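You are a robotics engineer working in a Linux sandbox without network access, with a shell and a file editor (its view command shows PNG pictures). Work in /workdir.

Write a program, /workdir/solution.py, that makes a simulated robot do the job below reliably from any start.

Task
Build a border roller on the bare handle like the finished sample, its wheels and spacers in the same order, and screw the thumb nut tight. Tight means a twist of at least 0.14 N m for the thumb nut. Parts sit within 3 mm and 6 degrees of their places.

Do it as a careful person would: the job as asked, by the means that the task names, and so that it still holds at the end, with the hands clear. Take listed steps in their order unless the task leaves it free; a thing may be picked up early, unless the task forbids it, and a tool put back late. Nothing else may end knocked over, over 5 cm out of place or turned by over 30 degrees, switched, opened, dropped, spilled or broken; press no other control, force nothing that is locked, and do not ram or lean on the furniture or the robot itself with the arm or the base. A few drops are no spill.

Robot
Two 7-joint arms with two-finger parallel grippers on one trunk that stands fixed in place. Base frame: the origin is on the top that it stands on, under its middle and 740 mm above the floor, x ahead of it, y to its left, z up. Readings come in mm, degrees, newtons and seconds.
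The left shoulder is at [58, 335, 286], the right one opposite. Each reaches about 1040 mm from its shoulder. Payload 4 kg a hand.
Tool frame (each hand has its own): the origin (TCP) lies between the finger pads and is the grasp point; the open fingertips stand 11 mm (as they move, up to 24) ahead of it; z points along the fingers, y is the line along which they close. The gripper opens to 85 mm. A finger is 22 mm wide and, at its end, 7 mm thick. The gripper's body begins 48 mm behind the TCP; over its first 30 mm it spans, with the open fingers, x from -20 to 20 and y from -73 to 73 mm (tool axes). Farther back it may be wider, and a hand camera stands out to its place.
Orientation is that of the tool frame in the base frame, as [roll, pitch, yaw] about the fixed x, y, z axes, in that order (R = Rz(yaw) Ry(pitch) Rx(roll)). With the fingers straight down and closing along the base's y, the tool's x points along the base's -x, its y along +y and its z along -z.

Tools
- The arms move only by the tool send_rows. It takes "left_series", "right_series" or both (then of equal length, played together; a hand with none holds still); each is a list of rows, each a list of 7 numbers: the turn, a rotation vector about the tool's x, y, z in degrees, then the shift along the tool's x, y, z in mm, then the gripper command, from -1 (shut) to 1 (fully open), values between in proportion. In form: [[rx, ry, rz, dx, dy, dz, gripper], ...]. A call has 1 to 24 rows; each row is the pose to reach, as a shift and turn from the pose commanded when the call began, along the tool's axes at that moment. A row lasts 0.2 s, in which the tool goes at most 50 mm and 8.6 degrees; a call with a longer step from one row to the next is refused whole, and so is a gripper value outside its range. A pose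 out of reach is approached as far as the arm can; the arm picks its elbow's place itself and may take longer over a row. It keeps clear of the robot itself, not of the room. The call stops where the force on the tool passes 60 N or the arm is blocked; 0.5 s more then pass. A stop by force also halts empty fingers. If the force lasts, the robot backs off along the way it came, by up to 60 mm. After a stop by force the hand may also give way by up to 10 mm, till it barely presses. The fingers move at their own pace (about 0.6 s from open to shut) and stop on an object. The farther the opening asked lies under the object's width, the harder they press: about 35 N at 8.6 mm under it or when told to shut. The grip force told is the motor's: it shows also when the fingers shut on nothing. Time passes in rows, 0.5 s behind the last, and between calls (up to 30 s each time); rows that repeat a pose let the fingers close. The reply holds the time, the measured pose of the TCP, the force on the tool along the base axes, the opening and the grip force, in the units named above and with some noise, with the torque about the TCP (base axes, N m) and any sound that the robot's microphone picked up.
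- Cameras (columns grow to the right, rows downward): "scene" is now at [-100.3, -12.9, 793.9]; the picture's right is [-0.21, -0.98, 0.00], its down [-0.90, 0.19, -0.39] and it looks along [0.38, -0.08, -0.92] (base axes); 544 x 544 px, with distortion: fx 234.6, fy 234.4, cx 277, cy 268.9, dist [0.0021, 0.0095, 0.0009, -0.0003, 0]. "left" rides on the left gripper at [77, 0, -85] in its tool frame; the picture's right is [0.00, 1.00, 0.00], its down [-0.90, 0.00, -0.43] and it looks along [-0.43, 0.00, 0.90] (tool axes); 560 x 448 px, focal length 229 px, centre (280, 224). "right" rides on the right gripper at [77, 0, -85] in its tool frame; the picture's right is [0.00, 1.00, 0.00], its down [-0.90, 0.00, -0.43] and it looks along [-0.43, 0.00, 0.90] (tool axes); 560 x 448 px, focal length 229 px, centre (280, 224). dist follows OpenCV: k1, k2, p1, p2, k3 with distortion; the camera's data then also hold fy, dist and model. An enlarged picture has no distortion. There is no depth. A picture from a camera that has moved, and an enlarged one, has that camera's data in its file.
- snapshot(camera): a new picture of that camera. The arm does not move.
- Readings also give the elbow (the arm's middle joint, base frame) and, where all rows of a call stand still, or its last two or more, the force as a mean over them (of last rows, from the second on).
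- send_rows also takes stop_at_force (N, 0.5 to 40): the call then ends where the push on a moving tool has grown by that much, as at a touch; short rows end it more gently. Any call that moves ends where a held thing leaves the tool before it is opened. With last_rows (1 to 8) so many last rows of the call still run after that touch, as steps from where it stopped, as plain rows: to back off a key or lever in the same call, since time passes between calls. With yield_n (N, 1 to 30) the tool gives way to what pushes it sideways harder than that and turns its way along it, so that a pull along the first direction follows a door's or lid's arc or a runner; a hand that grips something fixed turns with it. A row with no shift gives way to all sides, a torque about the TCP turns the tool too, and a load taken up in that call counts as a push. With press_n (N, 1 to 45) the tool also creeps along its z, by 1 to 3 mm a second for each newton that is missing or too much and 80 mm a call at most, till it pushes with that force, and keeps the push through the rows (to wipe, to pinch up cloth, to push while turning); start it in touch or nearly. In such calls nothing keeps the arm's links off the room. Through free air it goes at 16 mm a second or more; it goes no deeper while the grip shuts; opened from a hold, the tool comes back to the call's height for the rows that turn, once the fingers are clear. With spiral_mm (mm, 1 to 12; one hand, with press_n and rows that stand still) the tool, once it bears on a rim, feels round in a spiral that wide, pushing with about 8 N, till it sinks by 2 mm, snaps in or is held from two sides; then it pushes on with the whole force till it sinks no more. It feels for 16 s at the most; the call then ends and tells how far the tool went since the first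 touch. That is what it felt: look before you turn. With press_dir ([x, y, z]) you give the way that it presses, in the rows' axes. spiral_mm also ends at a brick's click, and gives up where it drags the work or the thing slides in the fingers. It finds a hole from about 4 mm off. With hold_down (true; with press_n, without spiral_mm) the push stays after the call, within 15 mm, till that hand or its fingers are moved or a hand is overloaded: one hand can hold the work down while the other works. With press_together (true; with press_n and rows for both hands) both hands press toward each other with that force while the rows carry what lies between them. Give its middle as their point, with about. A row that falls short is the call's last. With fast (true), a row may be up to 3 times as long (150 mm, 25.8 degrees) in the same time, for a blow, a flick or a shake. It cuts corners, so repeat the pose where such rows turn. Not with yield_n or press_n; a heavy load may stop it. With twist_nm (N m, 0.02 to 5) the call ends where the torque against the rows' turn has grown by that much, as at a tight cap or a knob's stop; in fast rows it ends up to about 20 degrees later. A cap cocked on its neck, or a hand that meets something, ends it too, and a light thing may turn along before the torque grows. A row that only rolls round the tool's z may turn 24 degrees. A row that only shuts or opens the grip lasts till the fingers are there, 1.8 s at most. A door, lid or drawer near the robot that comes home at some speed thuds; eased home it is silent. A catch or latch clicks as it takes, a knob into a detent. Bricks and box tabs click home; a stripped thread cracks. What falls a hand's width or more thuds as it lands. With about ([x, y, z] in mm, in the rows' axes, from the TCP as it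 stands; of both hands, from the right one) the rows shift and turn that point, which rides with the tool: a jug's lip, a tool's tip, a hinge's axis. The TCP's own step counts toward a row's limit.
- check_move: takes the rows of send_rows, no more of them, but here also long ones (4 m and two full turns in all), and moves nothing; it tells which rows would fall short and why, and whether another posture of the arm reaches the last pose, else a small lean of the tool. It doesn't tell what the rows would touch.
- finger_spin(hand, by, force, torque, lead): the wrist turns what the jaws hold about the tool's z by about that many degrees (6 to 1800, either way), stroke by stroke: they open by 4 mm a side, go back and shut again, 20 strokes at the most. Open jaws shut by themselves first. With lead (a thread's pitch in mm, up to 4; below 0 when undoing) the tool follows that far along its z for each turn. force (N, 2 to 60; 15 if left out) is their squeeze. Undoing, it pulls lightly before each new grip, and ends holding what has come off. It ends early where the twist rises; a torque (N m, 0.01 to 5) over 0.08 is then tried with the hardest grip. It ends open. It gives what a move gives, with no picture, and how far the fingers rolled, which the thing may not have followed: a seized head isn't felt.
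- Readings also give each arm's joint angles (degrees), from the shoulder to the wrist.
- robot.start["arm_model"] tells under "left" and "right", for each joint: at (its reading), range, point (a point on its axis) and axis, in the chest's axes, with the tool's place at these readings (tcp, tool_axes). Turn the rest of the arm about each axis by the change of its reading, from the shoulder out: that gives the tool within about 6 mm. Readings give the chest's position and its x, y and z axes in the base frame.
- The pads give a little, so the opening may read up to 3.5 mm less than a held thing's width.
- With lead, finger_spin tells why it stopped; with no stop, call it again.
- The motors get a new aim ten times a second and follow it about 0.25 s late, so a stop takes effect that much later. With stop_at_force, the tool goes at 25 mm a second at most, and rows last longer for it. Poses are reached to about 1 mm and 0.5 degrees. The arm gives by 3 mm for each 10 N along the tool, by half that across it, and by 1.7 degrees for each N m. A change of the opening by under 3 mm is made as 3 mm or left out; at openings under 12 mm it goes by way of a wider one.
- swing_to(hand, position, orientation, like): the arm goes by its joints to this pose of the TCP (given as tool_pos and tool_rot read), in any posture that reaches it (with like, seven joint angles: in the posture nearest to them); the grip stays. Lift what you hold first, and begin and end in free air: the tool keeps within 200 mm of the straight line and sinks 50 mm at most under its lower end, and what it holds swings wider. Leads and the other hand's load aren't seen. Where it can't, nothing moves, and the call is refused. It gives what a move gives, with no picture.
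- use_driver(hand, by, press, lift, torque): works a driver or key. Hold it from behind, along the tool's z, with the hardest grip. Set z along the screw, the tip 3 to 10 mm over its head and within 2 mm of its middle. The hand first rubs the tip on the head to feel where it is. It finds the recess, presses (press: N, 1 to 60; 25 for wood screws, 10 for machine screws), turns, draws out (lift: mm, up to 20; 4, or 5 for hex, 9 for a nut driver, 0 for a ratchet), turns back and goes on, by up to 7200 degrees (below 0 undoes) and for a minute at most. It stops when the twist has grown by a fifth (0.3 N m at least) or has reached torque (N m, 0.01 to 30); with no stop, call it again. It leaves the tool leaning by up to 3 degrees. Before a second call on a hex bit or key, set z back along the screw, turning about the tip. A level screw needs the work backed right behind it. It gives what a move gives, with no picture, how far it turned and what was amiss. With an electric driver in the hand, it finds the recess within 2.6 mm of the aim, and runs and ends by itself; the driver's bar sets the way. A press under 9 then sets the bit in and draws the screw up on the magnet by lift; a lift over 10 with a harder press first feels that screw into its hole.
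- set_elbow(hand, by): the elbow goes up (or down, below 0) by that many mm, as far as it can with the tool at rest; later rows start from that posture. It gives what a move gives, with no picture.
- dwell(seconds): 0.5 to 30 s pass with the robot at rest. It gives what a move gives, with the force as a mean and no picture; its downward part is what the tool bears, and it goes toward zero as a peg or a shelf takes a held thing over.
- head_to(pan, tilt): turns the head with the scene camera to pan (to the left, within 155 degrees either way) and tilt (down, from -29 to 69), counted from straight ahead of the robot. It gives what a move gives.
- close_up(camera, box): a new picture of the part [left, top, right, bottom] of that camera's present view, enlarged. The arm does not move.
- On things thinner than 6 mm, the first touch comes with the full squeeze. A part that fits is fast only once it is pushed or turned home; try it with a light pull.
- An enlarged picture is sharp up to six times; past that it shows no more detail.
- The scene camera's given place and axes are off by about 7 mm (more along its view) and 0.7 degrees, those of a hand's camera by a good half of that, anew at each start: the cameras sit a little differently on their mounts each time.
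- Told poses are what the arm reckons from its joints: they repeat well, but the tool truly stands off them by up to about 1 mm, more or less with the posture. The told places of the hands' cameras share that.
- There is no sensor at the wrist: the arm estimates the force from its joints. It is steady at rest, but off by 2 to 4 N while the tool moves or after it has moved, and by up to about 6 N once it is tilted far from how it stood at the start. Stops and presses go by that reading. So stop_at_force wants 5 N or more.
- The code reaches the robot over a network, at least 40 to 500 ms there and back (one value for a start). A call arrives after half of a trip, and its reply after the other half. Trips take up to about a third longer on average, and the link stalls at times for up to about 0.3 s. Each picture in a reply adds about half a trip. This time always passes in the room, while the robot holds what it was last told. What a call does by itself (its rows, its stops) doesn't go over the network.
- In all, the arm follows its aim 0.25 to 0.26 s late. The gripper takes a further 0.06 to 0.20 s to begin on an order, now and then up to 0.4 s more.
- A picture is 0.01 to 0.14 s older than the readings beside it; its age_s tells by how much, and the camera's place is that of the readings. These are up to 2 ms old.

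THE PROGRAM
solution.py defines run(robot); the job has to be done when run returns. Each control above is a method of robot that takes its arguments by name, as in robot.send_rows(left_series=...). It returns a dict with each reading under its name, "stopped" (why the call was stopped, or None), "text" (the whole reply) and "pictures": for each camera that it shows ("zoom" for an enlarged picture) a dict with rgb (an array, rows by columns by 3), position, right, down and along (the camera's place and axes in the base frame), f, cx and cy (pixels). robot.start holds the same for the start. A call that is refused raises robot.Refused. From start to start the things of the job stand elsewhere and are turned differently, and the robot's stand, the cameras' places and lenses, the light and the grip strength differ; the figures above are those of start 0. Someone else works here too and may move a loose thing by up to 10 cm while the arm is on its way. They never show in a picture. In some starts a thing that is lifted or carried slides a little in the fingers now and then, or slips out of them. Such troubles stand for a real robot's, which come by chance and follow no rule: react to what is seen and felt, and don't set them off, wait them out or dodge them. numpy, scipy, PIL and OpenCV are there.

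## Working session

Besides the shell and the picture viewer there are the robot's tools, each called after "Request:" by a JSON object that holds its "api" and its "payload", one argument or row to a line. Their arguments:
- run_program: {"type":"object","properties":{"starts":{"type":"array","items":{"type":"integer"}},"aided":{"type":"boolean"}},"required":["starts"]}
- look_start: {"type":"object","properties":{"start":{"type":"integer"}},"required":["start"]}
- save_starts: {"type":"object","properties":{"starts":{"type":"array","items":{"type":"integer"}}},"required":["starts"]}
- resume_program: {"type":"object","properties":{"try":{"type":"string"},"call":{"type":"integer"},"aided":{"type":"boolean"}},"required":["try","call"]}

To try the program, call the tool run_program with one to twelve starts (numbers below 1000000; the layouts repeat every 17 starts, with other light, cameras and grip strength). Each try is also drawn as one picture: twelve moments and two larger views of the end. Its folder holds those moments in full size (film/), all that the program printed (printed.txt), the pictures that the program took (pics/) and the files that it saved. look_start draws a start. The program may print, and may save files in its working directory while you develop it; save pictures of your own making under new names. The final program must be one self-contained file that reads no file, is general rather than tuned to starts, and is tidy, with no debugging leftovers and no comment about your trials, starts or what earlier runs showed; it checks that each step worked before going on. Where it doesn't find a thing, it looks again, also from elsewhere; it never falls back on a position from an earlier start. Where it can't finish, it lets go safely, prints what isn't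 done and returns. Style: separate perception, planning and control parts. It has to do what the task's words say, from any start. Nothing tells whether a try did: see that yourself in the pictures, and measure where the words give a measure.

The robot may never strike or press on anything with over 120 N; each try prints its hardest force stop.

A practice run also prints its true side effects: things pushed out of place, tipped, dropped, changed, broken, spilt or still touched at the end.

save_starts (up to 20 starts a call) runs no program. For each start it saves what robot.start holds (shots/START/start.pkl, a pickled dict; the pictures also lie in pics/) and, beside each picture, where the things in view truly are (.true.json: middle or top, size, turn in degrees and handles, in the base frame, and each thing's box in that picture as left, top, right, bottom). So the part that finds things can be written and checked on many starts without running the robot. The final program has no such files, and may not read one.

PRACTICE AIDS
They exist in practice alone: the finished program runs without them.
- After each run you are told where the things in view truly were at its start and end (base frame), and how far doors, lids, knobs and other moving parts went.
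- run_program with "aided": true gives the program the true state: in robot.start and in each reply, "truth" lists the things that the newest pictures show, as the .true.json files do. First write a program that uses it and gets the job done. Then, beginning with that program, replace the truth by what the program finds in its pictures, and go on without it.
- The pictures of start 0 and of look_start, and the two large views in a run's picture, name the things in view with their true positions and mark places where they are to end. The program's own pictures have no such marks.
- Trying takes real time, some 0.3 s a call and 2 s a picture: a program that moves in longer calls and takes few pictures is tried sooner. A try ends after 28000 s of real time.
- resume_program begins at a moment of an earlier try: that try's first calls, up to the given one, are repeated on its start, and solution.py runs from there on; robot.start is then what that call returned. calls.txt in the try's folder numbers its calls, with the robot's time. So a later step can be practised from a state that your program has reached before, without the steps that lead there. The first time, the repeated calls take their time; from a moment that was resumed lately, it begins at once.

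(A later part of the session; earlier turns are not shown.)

```bash
cd /workdir && ls && wc -l src/*.py && cat dev/mk.sh && cat src/60_job.py
```

```text
dev
pics
runs
shots
solution.py
src
start0
    9 src/00_head.py
  104 src/10_geometry.py
   93 src/20_shapes.py
  101 src/22_parts.py
  189 src/30_view.py
  229 src/32_things.py
   29 src/33_sample.py
   24 src/35_calib.py
  166 src/40_kinematics.py
  223 src/45_plans.py
  196 src/50_control.py
  470 src/60_job.py
 1833 total
#!/bin/bash
# mk.sh: debug build;  mk.sh final: clean build;  further files are appended to a debug build
cd /workdir
if [ "$1" = final ]; then cat src/*.py | grep -v '# DBG$' > solution.py
else cat src/*.py dev/dbg.py "$@" > solution.py; fi
python3 -c "import ast;ast.parse(open('solution.py').read())"
# ----------------------------------------------------------------------------
# The job
# ----------------------------------------------------------------------------

HOLDER_REST = Pose((380, -470, 300), tool_facing(-UP, -60))
BUILDER_REST = Pose((380, 400, 300), tool_facing(-UP, 60))
TOUCH = 7.0                    # N
TWISTS = (0.3, 0.23, 0.18)     # N m; a lesser one serves if the fingers slip first
PITCH = 1.0
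SEAT_TOLERANCE = 1.8
ATTEMPTS = 6


class Crowded(Trouble):
    """A hand has no room to work."""


def aiming(point, offset, R):
    """The tool pose with these axes that has the point at this offset in its own frame."""
    return Pose(point - R @ offset, R)


def same_part(thing, wanted):
    if thing.kind is not wanted.kind:
        return False
    return thing.kind is not WHEEL or abs(wrap(hue(thing.colour) - hue(wanted.colour))) < 35


class Job:
    """The left hand builds; the right hand holds the handle while the nut is tightened."""

    def __init__(self, robot):
        self.rig = Rig(robot)
        self.hand, self.holder = self.rig.left, self.rig.right
        self.board = self.sample = self.handle = None
        self.loose = []     # the parts that lie about
        self.fitted = []    # the kinds of those on the axle, from the bottom up
        self.key = 0.0      # how the core is turned

    def things(self, but=None):
        return [thing for thing in (self.sample, self.handle, *self.loose) if thing and thing is not but]

    # Looking round

    def find_board(self):
        for pan, tilt in ((0, 62), (15, 55), (-15, 55)):
            self.board = find_board(self.rig.look_ahead(pan, tilt))
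            if self.board:
                return
            self.hand.travel(BUILDER_REST)
        raise Trouble('the parts board is not in sight')

    def overviews(self, shift=0.0, inward=30.0):
        views = []
        self.hand.opening = FULL_OPENING
        for u in np.linspace(300, -320, 5):
            middle = self.board.to_world([u + shift, inward, 10])
            self.hand.travel(aiming(middle, (20, 0, 290), tool_facing(-UP, self.board.yaw)))
            self.rig.tag = 'survey'  # DBG
            views.append(self.hand.look(middle, 145))
        return views

    def calibrate(self):
        """Learns how the camera sits on the hand, by looking at the sample's nut from all round."""
        top = self.sample.pose.along(SAMPLE.height).p
        sightings, miss = [], np.inf
        for yaw, offset in ((90, (40, 80, 190)), (0, (15, 0, 45)), (90, (15, 0, 45)), (180, (15, 0, 45)),
                            (270, (15, 0, 45)), (225, (-20, -80, 150))):
            self.hand.travel(aiming(top, offset, tool_facing(-UP, yaw)))
            self.rig.tag = 'calib'  # DBG
            view = self.hand.look(top - 8 * UP, 38)
            seen = locate(view, SAMPLE, [Pose(top).along(-SAMPLE.height)], 20)
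            if seen:
                sightings.append((view.told, view.camera.to_local(seen.pose.along(SAMPLE.height).p)))
                self.hand.mount, top, miss = solve_mount(sightings, BOARD_TOP + SAMPLE.height)
        log('mount', len(sightings), self.hand.mount.p, Rotation.from_matrix(self.hand.mount.R).as_rotvec(degrees=True), top, miss)  # DBG
        if len(sightings) < 5 or miss > 1.0:
            self.hand.mount = Pose()
            raise Trouble('the views of the sample do not agree')
        self.sample.pose = Pose(top, self.sample.pose.upright().R).along(-SAMPLE.height)

    def read_sample(self):
        middle = self.sample.pose.along(45).p
        views = []
        for aside in (0, 50, -50):
            yaw = bearing(middle - self.board.p) + aside
            self.hand.travel(aiming(middle, (-40, 0, 150), tool_facing(heading(yaw) * 0.6 - UP, yaw)))
            self.rig.tag = 'order'  # DBG
            views.append(self.hand.look(middle, 60))
            stack = read_stack(views, self.sample.pose)
            if stack:
                return stack
        raise Trouble('the order of the sample cannot be made out')

    def study(self):
        """Finds the board and the sample; returns the parts to fit, in their order."""
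        self.holder.travel(HOLDER_REST)
        self.find_board()
        views = self.overviews()
        self.sample = find_roller(views, SAMPLE) or find_roller(self.overviews(shift=75), SAMPLE)
        if self.sample is None:
            raise Trouble('the sample is not in sight')
        self.calibrate()
        stack = self.read_sample()
        for view in views:
            view.camera = view.told @ self.hand.mount
        self.board = refine(views, BOARD, self.board, windows=(12, 6, 3, 1.5), slack=(30, 0.1, 0.1))[1]
        log('board', self.board.p, self.board.yaw)  # DBG
        self.take_stock(views)
        return [Thing(CORE, None), *stack, Thing(COLLAR, None), Thing(NUT, None)]

    def take_stock(self, views):
        self.handle = find_roller(views, roller(self.fitted), [self.sample])
        self.loose = []
        self.loose = find_parts(views, self.things())
        if not self.fitted and not any(thing.kind is CORE for thing in self.loose):
            self.loose += filter(None, [best_of(find_lying_core(view, self.things()) for view in views)])
        log('stock', *[f'\n   {t.kind.name} {t.score:.2f} {t.middle.round(1)} t{t.pose.tilt:.0f} y{t.pose.yaw:.0f} {t.colour}' for t in self.things()])  # DBG

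    def search(self, found, what):
        """Looks over the table, from one place after another, till found() gives something."""
        for shift, inward in ((0, 30), (75, 30), (-40, 90)):
            if found():
                break
            self.take_stock(self.overviews(shift, inward))
        if not found():
            raise Trouble(f'the {what} is nowhere in sight')
        return found()

    def look_again(self, thing, reach):
        """Brings a thing's pose up to date; returns by how much it has changed."""
        kind = thing.kind
        self.rig.tag = 'again ' + kind.name  # DBG
        if kind.has_grip:
            view = self.hand.look(thing.pose.to_world([35, 0, 35]), 80 + reach)
        else:
            view = self.hand.look(thing.middle, max(kind.rim[1], kind.height / 2) + 6 + reach)
        seen = locate_again(view, thing, reach)
        log('again', kind.name, seen and (round(seen.score, 2), seen.pose.p, round(seen.pose.tilt, 1), round(seen.pose.yaw, 1)))  # DBG
        if seen is None or not (kind.has_grip or same_part(seen, thing)):
            raise Trouble(f'the {kind.name} is not where it was')
        change = np.linalg.norm(seen.middle - thing.middle) + angle_between(seen.pose.axis, thing.pose.axis) / 2
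        thing.pose = seen.pose
        return change

    # Taking and putting

    def best(self, options, hand, width, but=None, reserved=Obstacles()):
        option = choose(options, hand, width, ground(self.board), bulk(self.things(but)), hand.surroundings + reserved)
        if option is None:
            raise Crowded(f'the {hand.name} hand has no room to work')
        log('option', round(option.cost, 1), option.pose.p, 'lean', round(180 - option.pose.tilt), 'yaw', round(wrap(option.pose.yaw + 180 - 135) + 135), 'open', option.opening)  # DBG
        return option

    def best_grasp(self, thing):
        options = in_sight(grasps(thing, ground(self.board)), self.hand.eye, thing, bulk(self.things(but=thing)))
        return self.best(options, self.hand, thing.kind.width)

    def approach(self, thing):
        """Brings the open hand to just short of a thing that it has looked at there; returns the grasp."""
        hand = self.hand
        grasp = self.best_grasp(thing)
        hand.opening = FULL_OPENING
        hand.travel(lifted(grasp.entry, hand.spheres, CROSSING_HEIGHT), then=[grasp.entry, grasp.pose])
        self.look_again(thing, 20)
        if thing.kind.has_grip:
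            grasp = self.best_grasp(thing)
            hand.opening = grasp.opening
            hand.travel(grasp.entry, then=[grasp.pose])
            return grasp
        for _ in range(3):
            grasp = self.best_grasp(thing)
            hand.opening = grasp.opening
            if hand.miss(grasp.entry) > 8:
                hand.travel(grasp.entry, then=[grasp.pose], height=CROSSING_HEIGHT - 10)
            before = thing.pose
            if self.look_again(thing, 10) < 4:
                grasp.pose = followed(grasp.pose, before, thing)
                return grasp
        raise Trouble(f'the {thing.kind.name} does not keep still')

    def close_on(self, hand, grasp, kind):
        """Takes the open fingers to a grasp, feeling their way, and shuts them."""
        hand.go(grasp.pose.along(-22))
        hand.move(grasp.pose, step=5, stop_at_force=TOUCH)
        if hand.miss(grasp.pose) > 3.0:
            raise Trouble(f'the fingers met something on the way to the {kind.name}')
        hand.grip(0)
        if not -4 < hand.width - kind.width < 4:
            hand.grip(grasp.opening)
            raise Trouble(f'the fingers missed the {kind.name}')

    def pick(self, thing):
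        hand = self.hand
        self.close_on(hand, self.approach(thing), thing.kind)
        hand.load = Thing(thing.kind, hand.pose.inverse() @ thing.pose, colour=thing.colour)
        if thing in self.loose:
            self.loose.remove(thing)
        clear = hand.aim.shifted(12 * (thing.pose.axis if thing.pose.tilt < 45 else UP))
        hand.go(clear, clear.shifted(20 * UP))
        hand.check_load()

    def look_in_hand(self):
        hand, load = self.hand, self.hand.load
        hand.check_load()
        expected = hand.pose @ load.pose
        self.rig.tag = 'held ' + load.kind.name  # DBG
        view = hand.look(expected.along(load.kind.height / 2).p, max(load.kind.rim[1], load.kind.height / 2) + 10)
        view.blockers = [(FINGER, hand.pose.shifted(hand.pose.R @ [0, side * (load.kind.width / 2 + 3.5), fingertip(hand.width)]))
                         for side in (-1, 1)]
        score, pose = locate_held(view, load.kind, expected)
        log('held', round(score, 2), (hand.pose.inverse() @ pose).p, (hand.pose.inverse() @ pose).axis * 57.3, 'was', load.pose.p, load.pose.axis * 57.3)  # DBG
        if score < 0.45:
            raise Trouble(f'the {load.kind.name} cannot be made out between the fingers')
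        load.pose = hand.pose.inverse() @ pose

    def put_down(self, places):
        """Sets the load down at the best of these (cost, pose) and lets go; returns it."""
        hand, load = self.hand, self.hand.load
        tools = [(cost, pose @ load.pose.inverse()) for cost, pose in places]
        tools = [(cost, released(tool, load.kind.width, ground(self.board), gap=0.2)) for cost, tool in tools]
        choice = self.best([Option(cost, tool, tool.shifted(25 * UP), load.kind.width + 16) for cost, tool in tools],
                           hand, load.kind.width, but=self.handle if load.kind.has_grip else None)
        hand.travel(choice.entry, then=[choice.pose])
        hand.check_load()
        hand.go(choice.pose.shifted(10 * UP))
        hand.move(choice.pose.shifted(-1.5 * UP), step=2, stop_at_force=TOUCH)
        hand.let_go()
        hand.go(hand.aim.along(-25))
        return Thing(load.kind, choice.pose @ load.pose, colour=load.colour)

    def set_aside(self):
        """Stands the part in the hand on a free place on the board; returns it."""
        hand = self.hand
        self.loose.append(self.put_down(part_places(self.board, hand.load, hand.pose.p, bulk(self.things()), hand.linkage.shoulder)))
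        return self.loose[-1]

    def move_handle(self):
        """Lays the handle in a roomy place on the board, with its grip toward the holding hand."""
        places = handle_places(self.board, self.handle, bulk(self.things(but=self.handle)))
        if not places:
            raise Trouble('there is no room for the handle')
        self.pick(self.handle)
        self.handle = self.put_down(places)
        self.hand.opening = FULL_OPENING
        self.hand.rise()
        self.look_again(self.handle, 20)

    def settle_handle(self):
        self.search(lambda: self.handle, 'handle')
        if not handle_lies_well(self.board, self.handle):
            self.move_handle()
        if not handle_lies_well(self.board, self.handle):
            raise Trouble('the handle does not lie well')

    # Stacking

    def spindle(self, *stacks):
        """Looks at the top of the axle, and brings the handle's place and the core's turn up to date."""
        hand = self.hand
        self.rig.tag = 'spindle'  # DBG
        view = hand.look(self.axle().along(75 if self.fitted else 55).p, 30)
        if hand.load:
            view.blockers = [(hand.load.kind.shape, hand.pose @ hand.load.pose)]
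        seen = locate_spindle(view, stacks, self.axle())
        if seen is None:
            raise Trouble('the handle is not where it was')
        self.key = seen.yaw
        self.handle.pose = Pose(seen.p, self.handle.pose.upright().R)

    def axle(self):
        """The pose of the axle's foot, turned like the core."""
        return Pose(self.handle.pose.p).spun(self.key)

    def seat(self, kind):
        """Where a part of this kind is to sit next."""
        return self.axle().along(seats([*self.fitted, kind])[-1])

    def come_over(self):
        """Carries the load to beside the axle's tip, from where the camera sees both."""
        hand, load = self.hand, self.hand.load
        kind = load.kind
        tools = [self.seat(kind).spun(a) @ load.pose.inverse() for a in range(0, 360, 60 if kind in KEYED else 20)]
        tools = [released(tool, kind.width, bulk([self.handle])) for tool in tools]
        choice = self.best([Option(0, tool, tool.shifted(40 * UP), kind.width + 16) for tool in tools], hand, kind.width, but=self.handle)
        above = lifted(choice.pose, hand.spheres, CROSSING_HEIGHT - 6)
        hand.travel(above.shifted(-48 * heading(above.yaw)), then=[above, choice.pose], height=CROSSING_HEIGHT - 6)

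    def line_up(self):
        """Brings the load exactly over the axle; returns the tool's pose with the load on its seat."""
        hand, load = self.hand, self.hand.load
        kind = load.kind
        self.spindle(self.fitted)
        self.look_in_hand()
        if not holds_well(load):
            raise Trouble(f'the {kind.name} has shifted in the fingers')
        spin = (hand.pose @ load.pose).upright().yaw - self.key
        home = self.seat(kind).spun(spin - wrap(spin, 60) if kind in KEYED else spin) @ load.pose.inverse()
        to_tip = self.axle().p[2] + AXLE_TIP - self.seat(kind).p[2]
        hand.go(home.shifted((to_tip + 9) * UP), home.shifted((to_tip + 4) * UP))
        return home

    def slide_on(self):
        """Lowers the load over the axle and lets it go at its seat."""
        hand, kind = self.hand, self.hand.load.kind
        self.come_over()
        goal = released(self.line_up(), kind.width, bulk([self.handle]))
        for attempt in range(4):
            if attempt < 3:
                hand.move(goal, step=3, stop_at_force=TOUCH)
            else:
                hand.move(hand.aim.shifted(5 * UP))
                hand.move(hand.aim, press_n=8, spiral_mm=2, press_dir=(hand.aim.R.T @ -UP).tolist())
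            hand.check_load()
            log('short', hand.pose.p[2] - goal.p[2])  # DBG
            if hand.pose.p[2] < goal.p[2] + 2:
                return hand.let_go()
        raise Trouble(f'the {kind.name} does not slide on')

    def start_nut(self):
        """Sets the nut on the axle's tip and turns it till the thread holds it."""
        hand = self.hand
        self.come_over()
        self.hold_handle()
        home = self.line_up()
        hand.move(home, step=1, stop_at_force=5)
        hand.check_load()
        log('nut above home', hand.pose.p - home.p)  # DBG
        if hand.pose.p[2] - home.p[2] > AXLE_TIP - seats([NUT])[0] - 0.5:
            raise Trouble('the nut missed the thread')
        hand.spin(720, PITCH, TWISTS[-1])

    def on_axle(self, wanted):
        """Looks down the axle; returns the wanted part if it is on there, else None."""
        hand, kind = self.hand, wanted.kind
        hand.rise()
        hand.opening = FULL_OPENING
        hand.travel(aiming(self.axle().along(AXLE_TIP).p, (0, 0, 45), tool_facing(-UP, hand.pose.yaw + 180)))
        below = [other for other in self.fitted if other is not NUT]
        self.spindle(below, [*below, kind])
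        seat = self.seat(kind)
        self.rig.tag = 'seat'  # DBG
        view = hand.look(seat.along(max(kind.height, 70 - seat.p[2])).p, 50)
        view.blockers = [(roller(below).shape, self.axle())]
        part = locate_on_axle(view, kind, seat, self.axle().along(AXLE_TIP).p[2] - seat.p[2])
        log('seat', kind.name, part and (round(part.score, 2), part.pose.p - seat.p, round(part.pose.tilt, 1)))  # DBG
        return part if part and same_part(part, wanted) else None

    def gap(self, part):
        """How high a part on the axle is over its seat."""
        return part.pose.p[2] - self.seat(part.kind).p[2]

    def push_home(self, part):
        """Presses a part that hangs on the axle down with the fingertips."""
        hand, opening = self.hand, 22 if part.kind in KEYED else 12
        hand.grip(opening)
        tool = aiming(self.seat(part.kind).along(part.kind.height).p, (0, 0, fingertip(opening)), hand.aim.R)
        hand.go(lifted(tool, hand.spheres, CROSSING_HEIGHT - 10))
        hand.move(tool.shifted(-2 * UP), step=3, stop_at_force=2 * TOUCH)
        if hand.pose.p[2] > tool.p[2] + 1.5:
            raise Trouble(f'the {part.kind.name} is stuck on the axle')

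    def fetch(self, wanted):
        """Takes the wanted part into the hand, in a way that suits the axle."""
        part = self.search(lambda: best_of(thing for thing in self.loose if same_part(thing, wanted)), wanted.kind.name)
        for _ in range(3):
            self.pick(part)
            if holds_well(self.hand.load):
                return
            self.look_in_hand()
            part = self.set_aside()
        raise Trouble(f'the {wanted.kind.name} cannot be taken squarely')

    def fit(self, wanted):
        """Gets a part onto its seat; the nut only onto its thread."""
        kind = wanted.kind
        self.settle_handle()
        part = self.on_axle(wanted)
        if part is None:
            self.fetch(wanted)
            self.start_nut() if kind is NUT else self.slide_on()
            part = self.on_axle(wanted)
        if part is None:
            raise Trouble(f'the {kind.name} is not on the axle')
        if kind is not NUT and self.gap(part) > SEAT_TOLERANCE:
            self.push_home(part)
        if kind is not NUT or NUT not in self.fitted:
            self.fitted.append(kind)
        self.handle.kind = roller(self.fitted)
        return part

    # Tightening

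    def hold_handle(self):
        holder, handle = self.holder, self.handle
        if holder.width < handle.kind.width + 4:
            return
        hold = self.best(holds(handle, ground(self.board)), holder, handle.kind.width, reserved=sweep(handle))
        holder.opening = hold.opening
        holder.travel(hold.entry, then=[hold.pose])
        self.close_on(holder, hold, handle.kind)

    def release_handle(self):
        holder = self.holder
        if holder.miss(HOLDER_REST) > 10:
            holder.grip(max(holder.opening, holder.width + 22))
            if holder.pose.p[2] < CROSSING_HEIGHT:
                holder.move(holder.aim.along(-45))
            holder.travel(HOLDER_REST)

    def tighten(self, wanted):
        """Runs the nut down, and twists it till it stays put under a twist well over the one asked for."""
        hand = self.hand
        nut = self.fit(wanted)
        self.hold_handle()
        twists = list(TWISTS)
        for _ in range(6):
            twist = twists.pop(0) if self.gap(nut) < SEAT_TOLERANCE else twists[0]
            grasp = min(grasps(Thing(NUT, nut.pose.upright()), Obstacles()),
                        key=lambda option: option.cost + hand.pose.angle_to(option.pose) / 120)
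            hand.opening = grasp.opening
            hand.go(grasp.entry)
            self.close_on(hand, grasp, NUT)
            resisted = hand.spin(360 * (max(self.gap(nut), 0) / PITCH + 1.5), PITCH, twist) and hand.spin(45, PITCH, twist)
            nut = self.on_axle(wanted)
            if nut is None or not twists:
                break
            if resisted and self.gap(nut) < SEAT_TOLERANCE:
                return
        raise Trouble('the nut does not get tight')

    # The whole

    def free_hands(self):
        """Leaves both hands empty and over the things on the table."""
        hand = self.hand
        if hand.load and hand.has_load and hand.load.kind.has_grip:
            self.handle = self.put_down(handle_places(self.board, self.handle, bulk(self.things(but=self.handle))))
        elif hand.load and hand.has_load:
            hand.rise()
            self.set_aside()
        hand.load = None
        hand.rise()
        self.release_handle()

    def persist(self, step, *arguments):
        """Carries out a step; after any trouble it frees the hands, looks round afresh and tries again."""
        for attempt in range(ATTEMPTS):
            try:
                return step(*arguments)
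            except Trouble as trouble:
                print(f'Trouble: {trouble}')
                log('TROUBLE', trouble)  # DBG
                if attempt == ATTEMPTS - 1:
                    raise
                self.free_hands()
                if self.handle:
                    self.take_stock(self.overviews(shift=75 * (attempt % 2)))

    def build(self):
        *parts, nut = self.persist(self.study)
        for part in parts:
            self.persist(self.fit, part)
        self.persist(self.tighten, nut)
        self.free_hands()
        self.hand.travel(BUILDER_REST)


def run(robot):
    Job(robot).build()
```

```bash
cd /workdir && cat src/50_control.py src/45_plans.py
```

```text
# ----------------------------------------------------------------------------
# Control
# ----------------------------------------------------------------------------

SWING_SAG = 50.0


class Trouble(Exception):
    """A step did not work out."""


class Rig:
    """The robot, its two hands and its latest readings."""

    def __init__(self, robot):
        self.robot, self.readings = robot, robot.start
        self.left, self.right = Hand(self, 'left'), Hand(self, 'right')

    def call(self, control, **arguments):
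        try:
            reply = getattr(self.robot, control)(**arguments)
        except self.robot.Refused as refusal:
            raise Trouble(f'{control} was refused: {refusal}') from None
        if 'left_tool_pos' in reply:
            self.readings = reply
        return reply

    def close_up(self, camera, box, mount=Pose()):
        box = [int(round(x)) for x in box]
        return View(self.call('close_up', camera=camera, box=box)['pictures']['zoom'], mount)

    def look_ahead(self, pan, tilt):
        self.call('head_to', pan=pan, tilt=tilt)
        size = np.array(self.robot.start['pictures']['scene']['rgb'].shape[1::-1])
        return self.close_up('scene', [*(0.2 * size), *(0.8 * size)])


class Hand:
    """One arm with its gripper and its camera."""

    def __init__(self, rig, name):
        self.rig, self.name = rig, name
        self.linkage = Linkage(rig.robot.start, name)
        self.aim = self.pose
        self.opening = FULL_OPENING
        self.load = None    # the held thing, with its pose in the tool frame
        self.mount = Pose()
        self._lens = View(rig.robot.start['pictures'][name])
        self._eye = self.pose.inverse() @ self._lens.told

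    def _read(self, what):
        return self.rig.readings[f'{self.name}_{what}']

    @property
    def pose(self):
        return Pose(self._read('tool_pos'), Rotation.from_euler('xyz', self._read('tool_rot'), degrees=True).as_matrix())

    @property
    def joints(self):
        return np.array(self._read('joint angles'), float)

    @property
    def width(self):
        return float(self._read('grip_width'))

    @property
    def force(self):
        return np.array(self._read('contact_force'), float)

    @property
    def eye(self):
        """The camera's pose in the tool frame."""
        return self._eye @ self.mount

    @property
    def surroundings(self):
        """The rest of the robot."""
        other = self.rig.right if self is self.rig.left else self.rig.left
        return TRUNK + other.linkage.bulk(other.joints)

    @property
    def spheres(self):
        balls = hand_spheres(min(self.width, FULL_OPENING))
        return np.vstack([balls, load_spheres(self.load.kind, self.load.pose)]) if self.load else balls

    def _send(self, poses, **options):
        """Plays the poses as rows; returns why the hand stopped early, or None."""
        steps = [self.aim.inverse() @ pose for pose in poses]
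        rows = [[*Rotation.from_matrix(step.R).as_rotvec(degrees=True), *step.p, 2 * self.opening / FULL_OPENING - 1]
                for step in steps]
        stopped = self.rig.call('send_rows', **{f'{self.name}_series': np.array(rows).tolist()}, **options)['stopped']
        # The joints stick and slip round their aim, so a small miss is only partly believed.
        astray = stopped or 'press_n' in options or self.miss(poses[-1]) > 2.5
        self.aim = self.pose if astray else poses[-1].toward(self.pose, 0.3)
        return stopped

    def use(self, control, **arguments):
        """Runs one of the robot's own motions; returns its reply."""
        reply = self.rig.call(control, hand=self.name, **arguments)
        self.aim = self.pose
        return reply

    def move(self, *waypoints, step=45.0, **options):
        """Goes straight through the waypoints; returns why it stopped early, or None."""
        path = straight_path([self.aim, *waypoints], step)
        for first in range(0, len(path), 24):
            stopped = self._send(path[first:first + 24], **options)
            if stopped:
                return stopped
        return None

    def go(self, *waypoints, step=45.0):
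        """Moves through free air, and makes sure that the hand got there."""
        for attempt in range(3):
            stopped = self.move(*waypoints[-1 if attempt else 0:], step=step)
            if stopped:
                raise Trouble(f'the {self.name} hand {stopped}')
            if self.miss(waypoints[-1]) < 2.5:
                return
        raise Trouble(f'the {self.name} hand fell short of its goal')

    def miss(self, goal):
        """How far the hand is from a pose, in mm; a degree counts as one."""
        return max(np.linalg.norm(self.pose.p - goal.p), self.pose.angle_to(goal))

    def grip(self, opening):
        self.opening = float(np.clip(opening, 0, FULL_OPENING))
        self._send([self.aim] * 3)

    @property
    def has_load(self):
        return self.load is not None and self.width > self.load.kind.width - 6

    def check_load(self):
        if not self.has_load:
            raise Trouble(f'the {self.load.kind.name} slipped out of the fingers')

    def let_go(self):
        self.grip(self.load.kind.width + 16)
        self.load = None

    def rise(self):
        """Goes straight up, to above the things on the table."""
        above = lifted(self.aim, self.spheres, CROSSING_HEIGHT)
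        if self.miss(above) > 3:
            self.go(above, step=20)

    def spin(self, degrees, pitch, torque):
        """Screws what is between the fingers clockwise and ends open; returns whether it resisted with this torque."""
        self.load = None
        for _ in range(8):
            reply = self.use('finger_spin', by=float(np.clip(degrees, 20, 1800)), lead=pitch, torque=torque)
            self.opening = self.width
            degrees -= reply['fingers rolled']
            if reply['stopped'] or degrees < 20:
                break
        return 'twist' in (reply['stopped'] or '')

    def route(self, goal, then=(), height=CROSSING_HEIGHT):
        """A path of rows to the goal that suits the arm, also for the poses that come after; or None."""
        balls, surroundings = self.spheres, self.surroundings
        least = min(12.0, surroundings.clearance([self.pose, goal], balls).min() - 1)
        for path in routes(self.pose, goal, balls, height):
            if surroundings.clearance(path, balls).min() > least:
                track = self.linkage.follow(self.joints, path + straight_path([goal, *then]))
                if track is not None and np.isfinite(self.linkage.strain(track, surroundings)).all():
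                    return path
        return None

    def swing(self, goal, then=()):
        """Goes by the joints to a place over the goal, in the posture that suits the last pose best."""
        above = lifted(goal, self.spheres, CROSSING_HEIGHT + SWING_SAG)
        joints, strain = self.linkage.postures([[goal, *then][-1]], self.surroundings)
        track = self.linkage.follow(joints[0], straight_path([*then[::-1], goal, above]))
        if track is None or not np.isfinite(strain[0]):
            raise Trouble(f'the {self.name} hand cannot reach {np.round(goal.p)}')
        self.move(lifted(self.pose, self.spheres, CROSSING_HEIGHT + SWING_SAG))
        self.use('swing_to', position=above.p.tolist(), like=np.degrees(track[-1]).tolist(),
                 orientation=Rotation.from_matrix(above.R).as_euler('xyz', degrees=True).tolist())

    def travel(self, goal, then=(), height=CROSSING_HEIGHT):
        """Takes the hand over the things on the table to a pose, ready to go on through the poses in then."""
        path = self.route(goal, then, height)
        if path is None:
            self.swing(goal, then)
        self.go(*(path or [goal]))

    def look(self, point, half):
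        """An enlarged picture that reaches half (mm) round the point."""
        lens = self._lens
        lens.camera = self.pose @ self.eye
        reach = np.clip(half * lens.scale(point) / lens.size[1], 1 / 13, 1 / 2) * lens.size
        middle = np.clip(lens.project(point) + 0.5, reach, lens.size - reach)
        return self.rig.close_up(self.name, [*(middle - reach), *(middle + reach)], self.mount)


# ----------------------------------------------------------------------------
# Planning: grasps, places and routes
# ----------------------------------------------------------------------------

CROSSING_HEIGHT = 116.0    # whatever stays above this clears an upright axle and the sample
FINGERS_DOWN = np.diag([-1.0, 1.0, -1.0])


@dataclass
class Option:
    """A way to do something: where the tool works, where it comes in from, and what that costs."""
    cost: float
    pose: Pose
    entry: Pose
    opening: float = FULL_OPENING


def bulk(things):
    drums = [(thing.pose.along(z0), radius, z1 - z0) for thing in things for z0, z1, radius in thing.kind.drums]
    boxes = [(thing.pose, *box) for thing in things if thing.kind.has_grip for box in (GRIP_BOX, TANG_BOX)]
    return Obstacles(boxes, drums)


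def ground(board):
    return Obstacles([(Pose(), (-2000, -2000, -50), (2000, 2000, 0)), (board, (*-BOARD_HALF, -5), (*BOARD_HALF, BOARD_TOP))])


def load_spheres(kind, pose):
    """Spheres (x, y, z, radius) that cover a thing in this pose."""
    balls = []
    for z0, z1, radius in kind.drums:
        half = (z1 - z0) / 2
        if half < radius:
            balls += [(*point, half) for point in ring(z0 + half, radius - half, 12)]
        else:
            balls += [(0, 0, z, radius) for z in np.linspace(z0 + radius, z1 - radius, 8)]
    if kind.has_grip:
        balls += [(x, y, 10, 10) for x in range(30, 145, 10) for y in (-3, 3)]
    balls = np.array(balls, float)
    return np.column_stack([pose.to_world(balls[:, :3]), balls[:, 3]])


def backed_off(tool, way, balls, obstacles, gap, most):
    """How far the tool has to move along a direction to leave a gap to the obstacles; infinite if over most."""
    steps = np.arange(0, most, 0.5)
    centres = tool.to_world(balls[:, :3]) + steps[:, None, None] * way
    clear = (obstacles.distance(centres) - balls[:, 3]).min(1) > gap
    return steps[clear.argmax()] if clear.any() else np.inf


def pinches(frames, leans, width, span, floor):
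    """Options to shut along the y of each (cost, frame), with the fingertips as far down its z as the floor allows.

    The thing's sides reach from the frame's origin up to span.
    """
    options = []
    for spare, extra in ((18, 0), (9, 1.5)):
        tips = np.vstack([hand_spheres(width), hand_spheres(width + spare)])
        tips = tips[tips[:, 2] > 0]
        for (cost, frame), lean in itertools.product(frames, leans):
            R = FINGERS_DOWN @ turn((0, 1, 0), lean)
            tool = frame @ Pose(R @ [6 * np.sign(lean), 0, -fingertip(width)], R)
            rise = backed_off(tool, frame.axis, tips, floor, 0.5, span - 4.5)
            if tool.axis[2] < -0.5 and np.isfinite(rise):
                tool = tool.shifted(rise * frame.axis)
                options.append(Option(cost + extra + abs(lean) / 6 + max(0, 8 - span + rise), tool, tool.along(-40), width + spare))
    return options


def grasps(thing, floor):
    """The ways to take a thing."""
    kind, pose = thing.kind, thing.pose
    leans = (0, 10, -10, 20, -20, 28, -28)
    if kind.has_grip:
        frames = [((x - 63) / 10, (pose @ Pose((x, 0, 2))).spun(a)) for x in (63, 75, 90) for a in (0, 180)]
        return pinches(frames, leans, kind.width, 16, floor)
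    if pose.tilt > 45:
        under = Pose(pose.along(max(kind.height - 18, kind.height / 2)).p - 7 * UP)
        frames = [(0, under.spun(bearing(pose.axis) + a)) for a in (0, 180)]
        options = pinches(frames, range(-50, 51, 10), kind.width, 12, floor)
        for option in options:
            option.cost += angle_between(-option.pose.axis, pose.axis) / 2
        return options
    spins = np.arange(0, 360, kind.period) + kind.period / 2 - 90 if kind.flats else np.arange(0, 360, 15)
    foot = {CORE: kind.height - 26, WHEEL: 3.0, NUT: 3.0}.get(kind, -1.0)
    return pinches([(0, pose.along(foot).spun(a)) for a in spins], leans, kind.width, kind.height - foot, floor)


def holds(handle, floor):
    """The ways to hold the handle by the end of its grip, leaning away from the axle."""
    return [option for side in (1, -1) for option in pinches(
        [((125 - x) / 30, (handle.pose @ Pose((x, 0, 4))).spun(90 - 90 * side)) for x in (125, 110, 95)],
        side * np.array([20, 30, 40]), handle.kind.width, 14, floor)]


def in_sight(options, eye, thing, others):
    """The options, dearer where other things would hide the thing from the camera on the way in."""
    share = np.linspace(0.15, 1, 12)
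    for option in options:
        line = thing.middle + share[:, None] * ((option.entry @ eye).p - thing.middle)
        option.cost += np.clip((thing.kind.rim[1] * (1 - share) - others.distance(line)).max() / 3, 0, 6)
    return options


def sweep(handle):
    """The room that a hand needs to turn the nut."""
    return Obstacles(drums=[(handle.pose.along(z), radius, 300) for z, radius in ((85, 40), (115, 70), (175, 104))])


def lifted(pose, balls, height):
    """The pose raised till none of the tool's spheres is under the height."""
    lowest = (pose.to_world(balls[:, :3])[:, 2] - balls[:, 3]).min()
    return pose.shifted(max(0.0, height - lowest) * UP)


def crowding(gap, least, ample):
    """The cost of coming this near to something."""
    return np.where(gap < least, np.inf, 5 * np.maximum(0, 1 - gap / ample) ** 2)


def cheapest_first(options):
    return sorted((option for option in options if np.isfinite(option.cost)), key=lambda option: option.cost)


def choose(options, hand, width, floor, things, surroundings, batch=40):
    """The best option that the hand can carry out with a thing of this width, or None.

    floor, things and surroundings are obstacles: the first may be skimmed, the last is the robot itself.
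    """
    for option in options:
        balls = hand_spheres(option.opening)
        shut = hand_spheres(width)
        way = straight_path([option.entry, option.pose], step=15) + [option.entry, lifted(option.entry, balls, CROSSING_HEIGHT)]
        option.cost += (crowding(min(floor.clearance([option.pose], b)[0] for b in (balls, shut)), 0.0, 0.5)
                        + crowding(things.clearance(way, balls).min(), 1.5, 8)
                        + crowding(surroundings.clearance(way, balls).min(), 4, 25)
                        + hand.pose.angle_to(option.pose) / 120)
    options = cheapest_first(options)
    for first in range(0, len(options), batch):
        some = options[first:first + batch]
        ends = [pose for option in some for pose in (option.pose, option.entry)]
        for option, strain in zip(some, hand.linkage.postures(ends, surroundings)[1].reshape(-1, 2)):
            option.cost += strain.max()
        if cheapest_first(some):
            return cheapest_first(some)[0]
    return None


def routes(start, goal, balls, height):
    """Paths of rows from start to goal that cross above a height: the direct one, then detours."""
    high = [lifted(pose, balls, height) for pose in (start, goal)]
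    rotation = Rotation.from_matrix(goal.R @ start.R.T).as_rotvec(degrees=True)
    middle = (high[0].p + high[1].p) / 2
    halfway = Rotation.from_rotvec(rotation / 2, degrees=True).as_matrix() @ start.R
    turns = [halfway] + ([turn(UP, 180) @ halfway] if abs(rotation[2]) > 90 else [])
    for R, aside in itertools.product(turns, (0, 70, 140)):
        across = straight_path([high[0], Pose(middle + [aside, 0, 0], R), high[1]], step=40, turn_step=7.5)
        yield straight_path([start, high[0]]) + [lifted(pose, balls, height) for pose in across] + [goal]


def free_places(board, kind, obstacles, yaws, margin=12.0):
    """Upright poses on the board for a thing, each with the room that is left round it."""
    balls = load_spheres(kind, Pose())
    steps = [np.arange(-half + 30, half - 29, 15) for half in BOARD_HALF]
    poses = [Pose(board.to_world([u, v, BOARD_TOP])).spun(yaw) for u, v, yaw in itertools.product(*steps, yaws)]
    on_board = [(np.abs(board.to_local(pose.to_world(balls[:, :3]))[:, :2]) + balls[:, 3:] < BOARD_HALF - margin).all()
                for pose in poses]
    poses = list(itertools.compress(poses, on_board))
    return list(zip(poses, obstacles.clearance(poses, balls)))


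def handle_lies_well(board, handle, slack=0.0):
    """Whether it lies flat on the board, within both hands' reach, its grip toward the right arm."""
    pose = handle.pose
    ends = board.to_local(pose.to_world([[0, 0, 0], [110, 0, 0]]))[:, :2]
    return (pose.tilt < 2 and (np.abs(ends) < BOARD_HALF - 18 + slack).all() and abs(pose.p[0] - 370) < 100 + slack
            and abs(pose.yaw + 120) < 45 + slack)


def handle_places(board, handle, obstacles, most=24):
    """(cost, pose) for the roomiest and nearest places where the handle would lie well."""
    places = [(np.linalg.norm(pose.p - handle.pose.p) / 100 + max(0, 45 - room) / 6
               + max(0, 80 - obstacles.distance(pose.along(20).p)) / 10 + abs(board.to_local(pose.p)[1]) / 20, pose)
              for pose, room in free_places(board, handle.kind, obstacles, range(-160, -79, 10), margin=4)
              if room > 8 and handle_lies_well(board, Thing(handle.kind, pose), slack=-8)]
    return sorted(places, key=lambda place: place[0])[:most]


def part_places(board, load, near, obstacles, shoulder, most=8):
    """(cost, pose) for roomy places near a point to stand a held part on, or else to lay it on, its top away from the arm."""
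    kind = load.kind
    spots = [(np.linalg.norm(pose.p - near) / 100 + max(0, 60 - room) / 6 + max(0, 280 - pose.p[0]) / 30
              + abs(board.to_local(pose.p)[1]) / 40, pose)
             for pose, room in free_places(board, kind, obstacles, [0], margin=20) if room > 20]
    across = bearing(load.pose.R[1]) - 90
    places = []
    for (cost, spot), yaw in itertools.product(sorted(spots, key=lambda spot: spot[0])[:most], range(0, 360, 30)):
        places.append((cost, spot.spun(yaw)))
        if load.pose.tilt < 135 and heading(yaw) @ (spot.p - shoulder) > 0:
            lying = Pose(spot.p + kind.rim[1] * UP - kind.height / 2 * heading(yaw), on_its_side(kind, yaw))
            places += [(cost + 20, lying.spun(a - across)) for a in (0, 180)]
    return places


def released(tool, width, obstacles, gap=0.8):
    """The tool's pose, raised till the hand is clear of the obstacles."""
    return tool.shifted(min(60, backed_off(tool, UP, hand_spheres(width), obstacles, gap, 60)) * UP)


def holds_well(load):
    """Whether a part, posed in the tool frame, is held so that it can go on the axle."""
    lean = 180 - load.pose.tilt
    return lean < 3.5 and abs(load.pose.p[0]) < 1.8 if load.kind is NUT else lean < 33


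def followed(tool, before, thing):
    """A tool pose that was meant for a thing's former pose, moved along with the thing."""
    spin = bearing(thing.pose.R.T @ before.R[:, 0])
    twin = thing.pose if thing.kind.has_grip else thing.pose.spun(spin - wrap(spin, thing.kind.period))
    moved = twin @ before.inverse() @ tool
    return moved.shifted((tool.p - moved.p)[2] * UP) if max(before.tilt, twin.tilt) < 2 else moved
```

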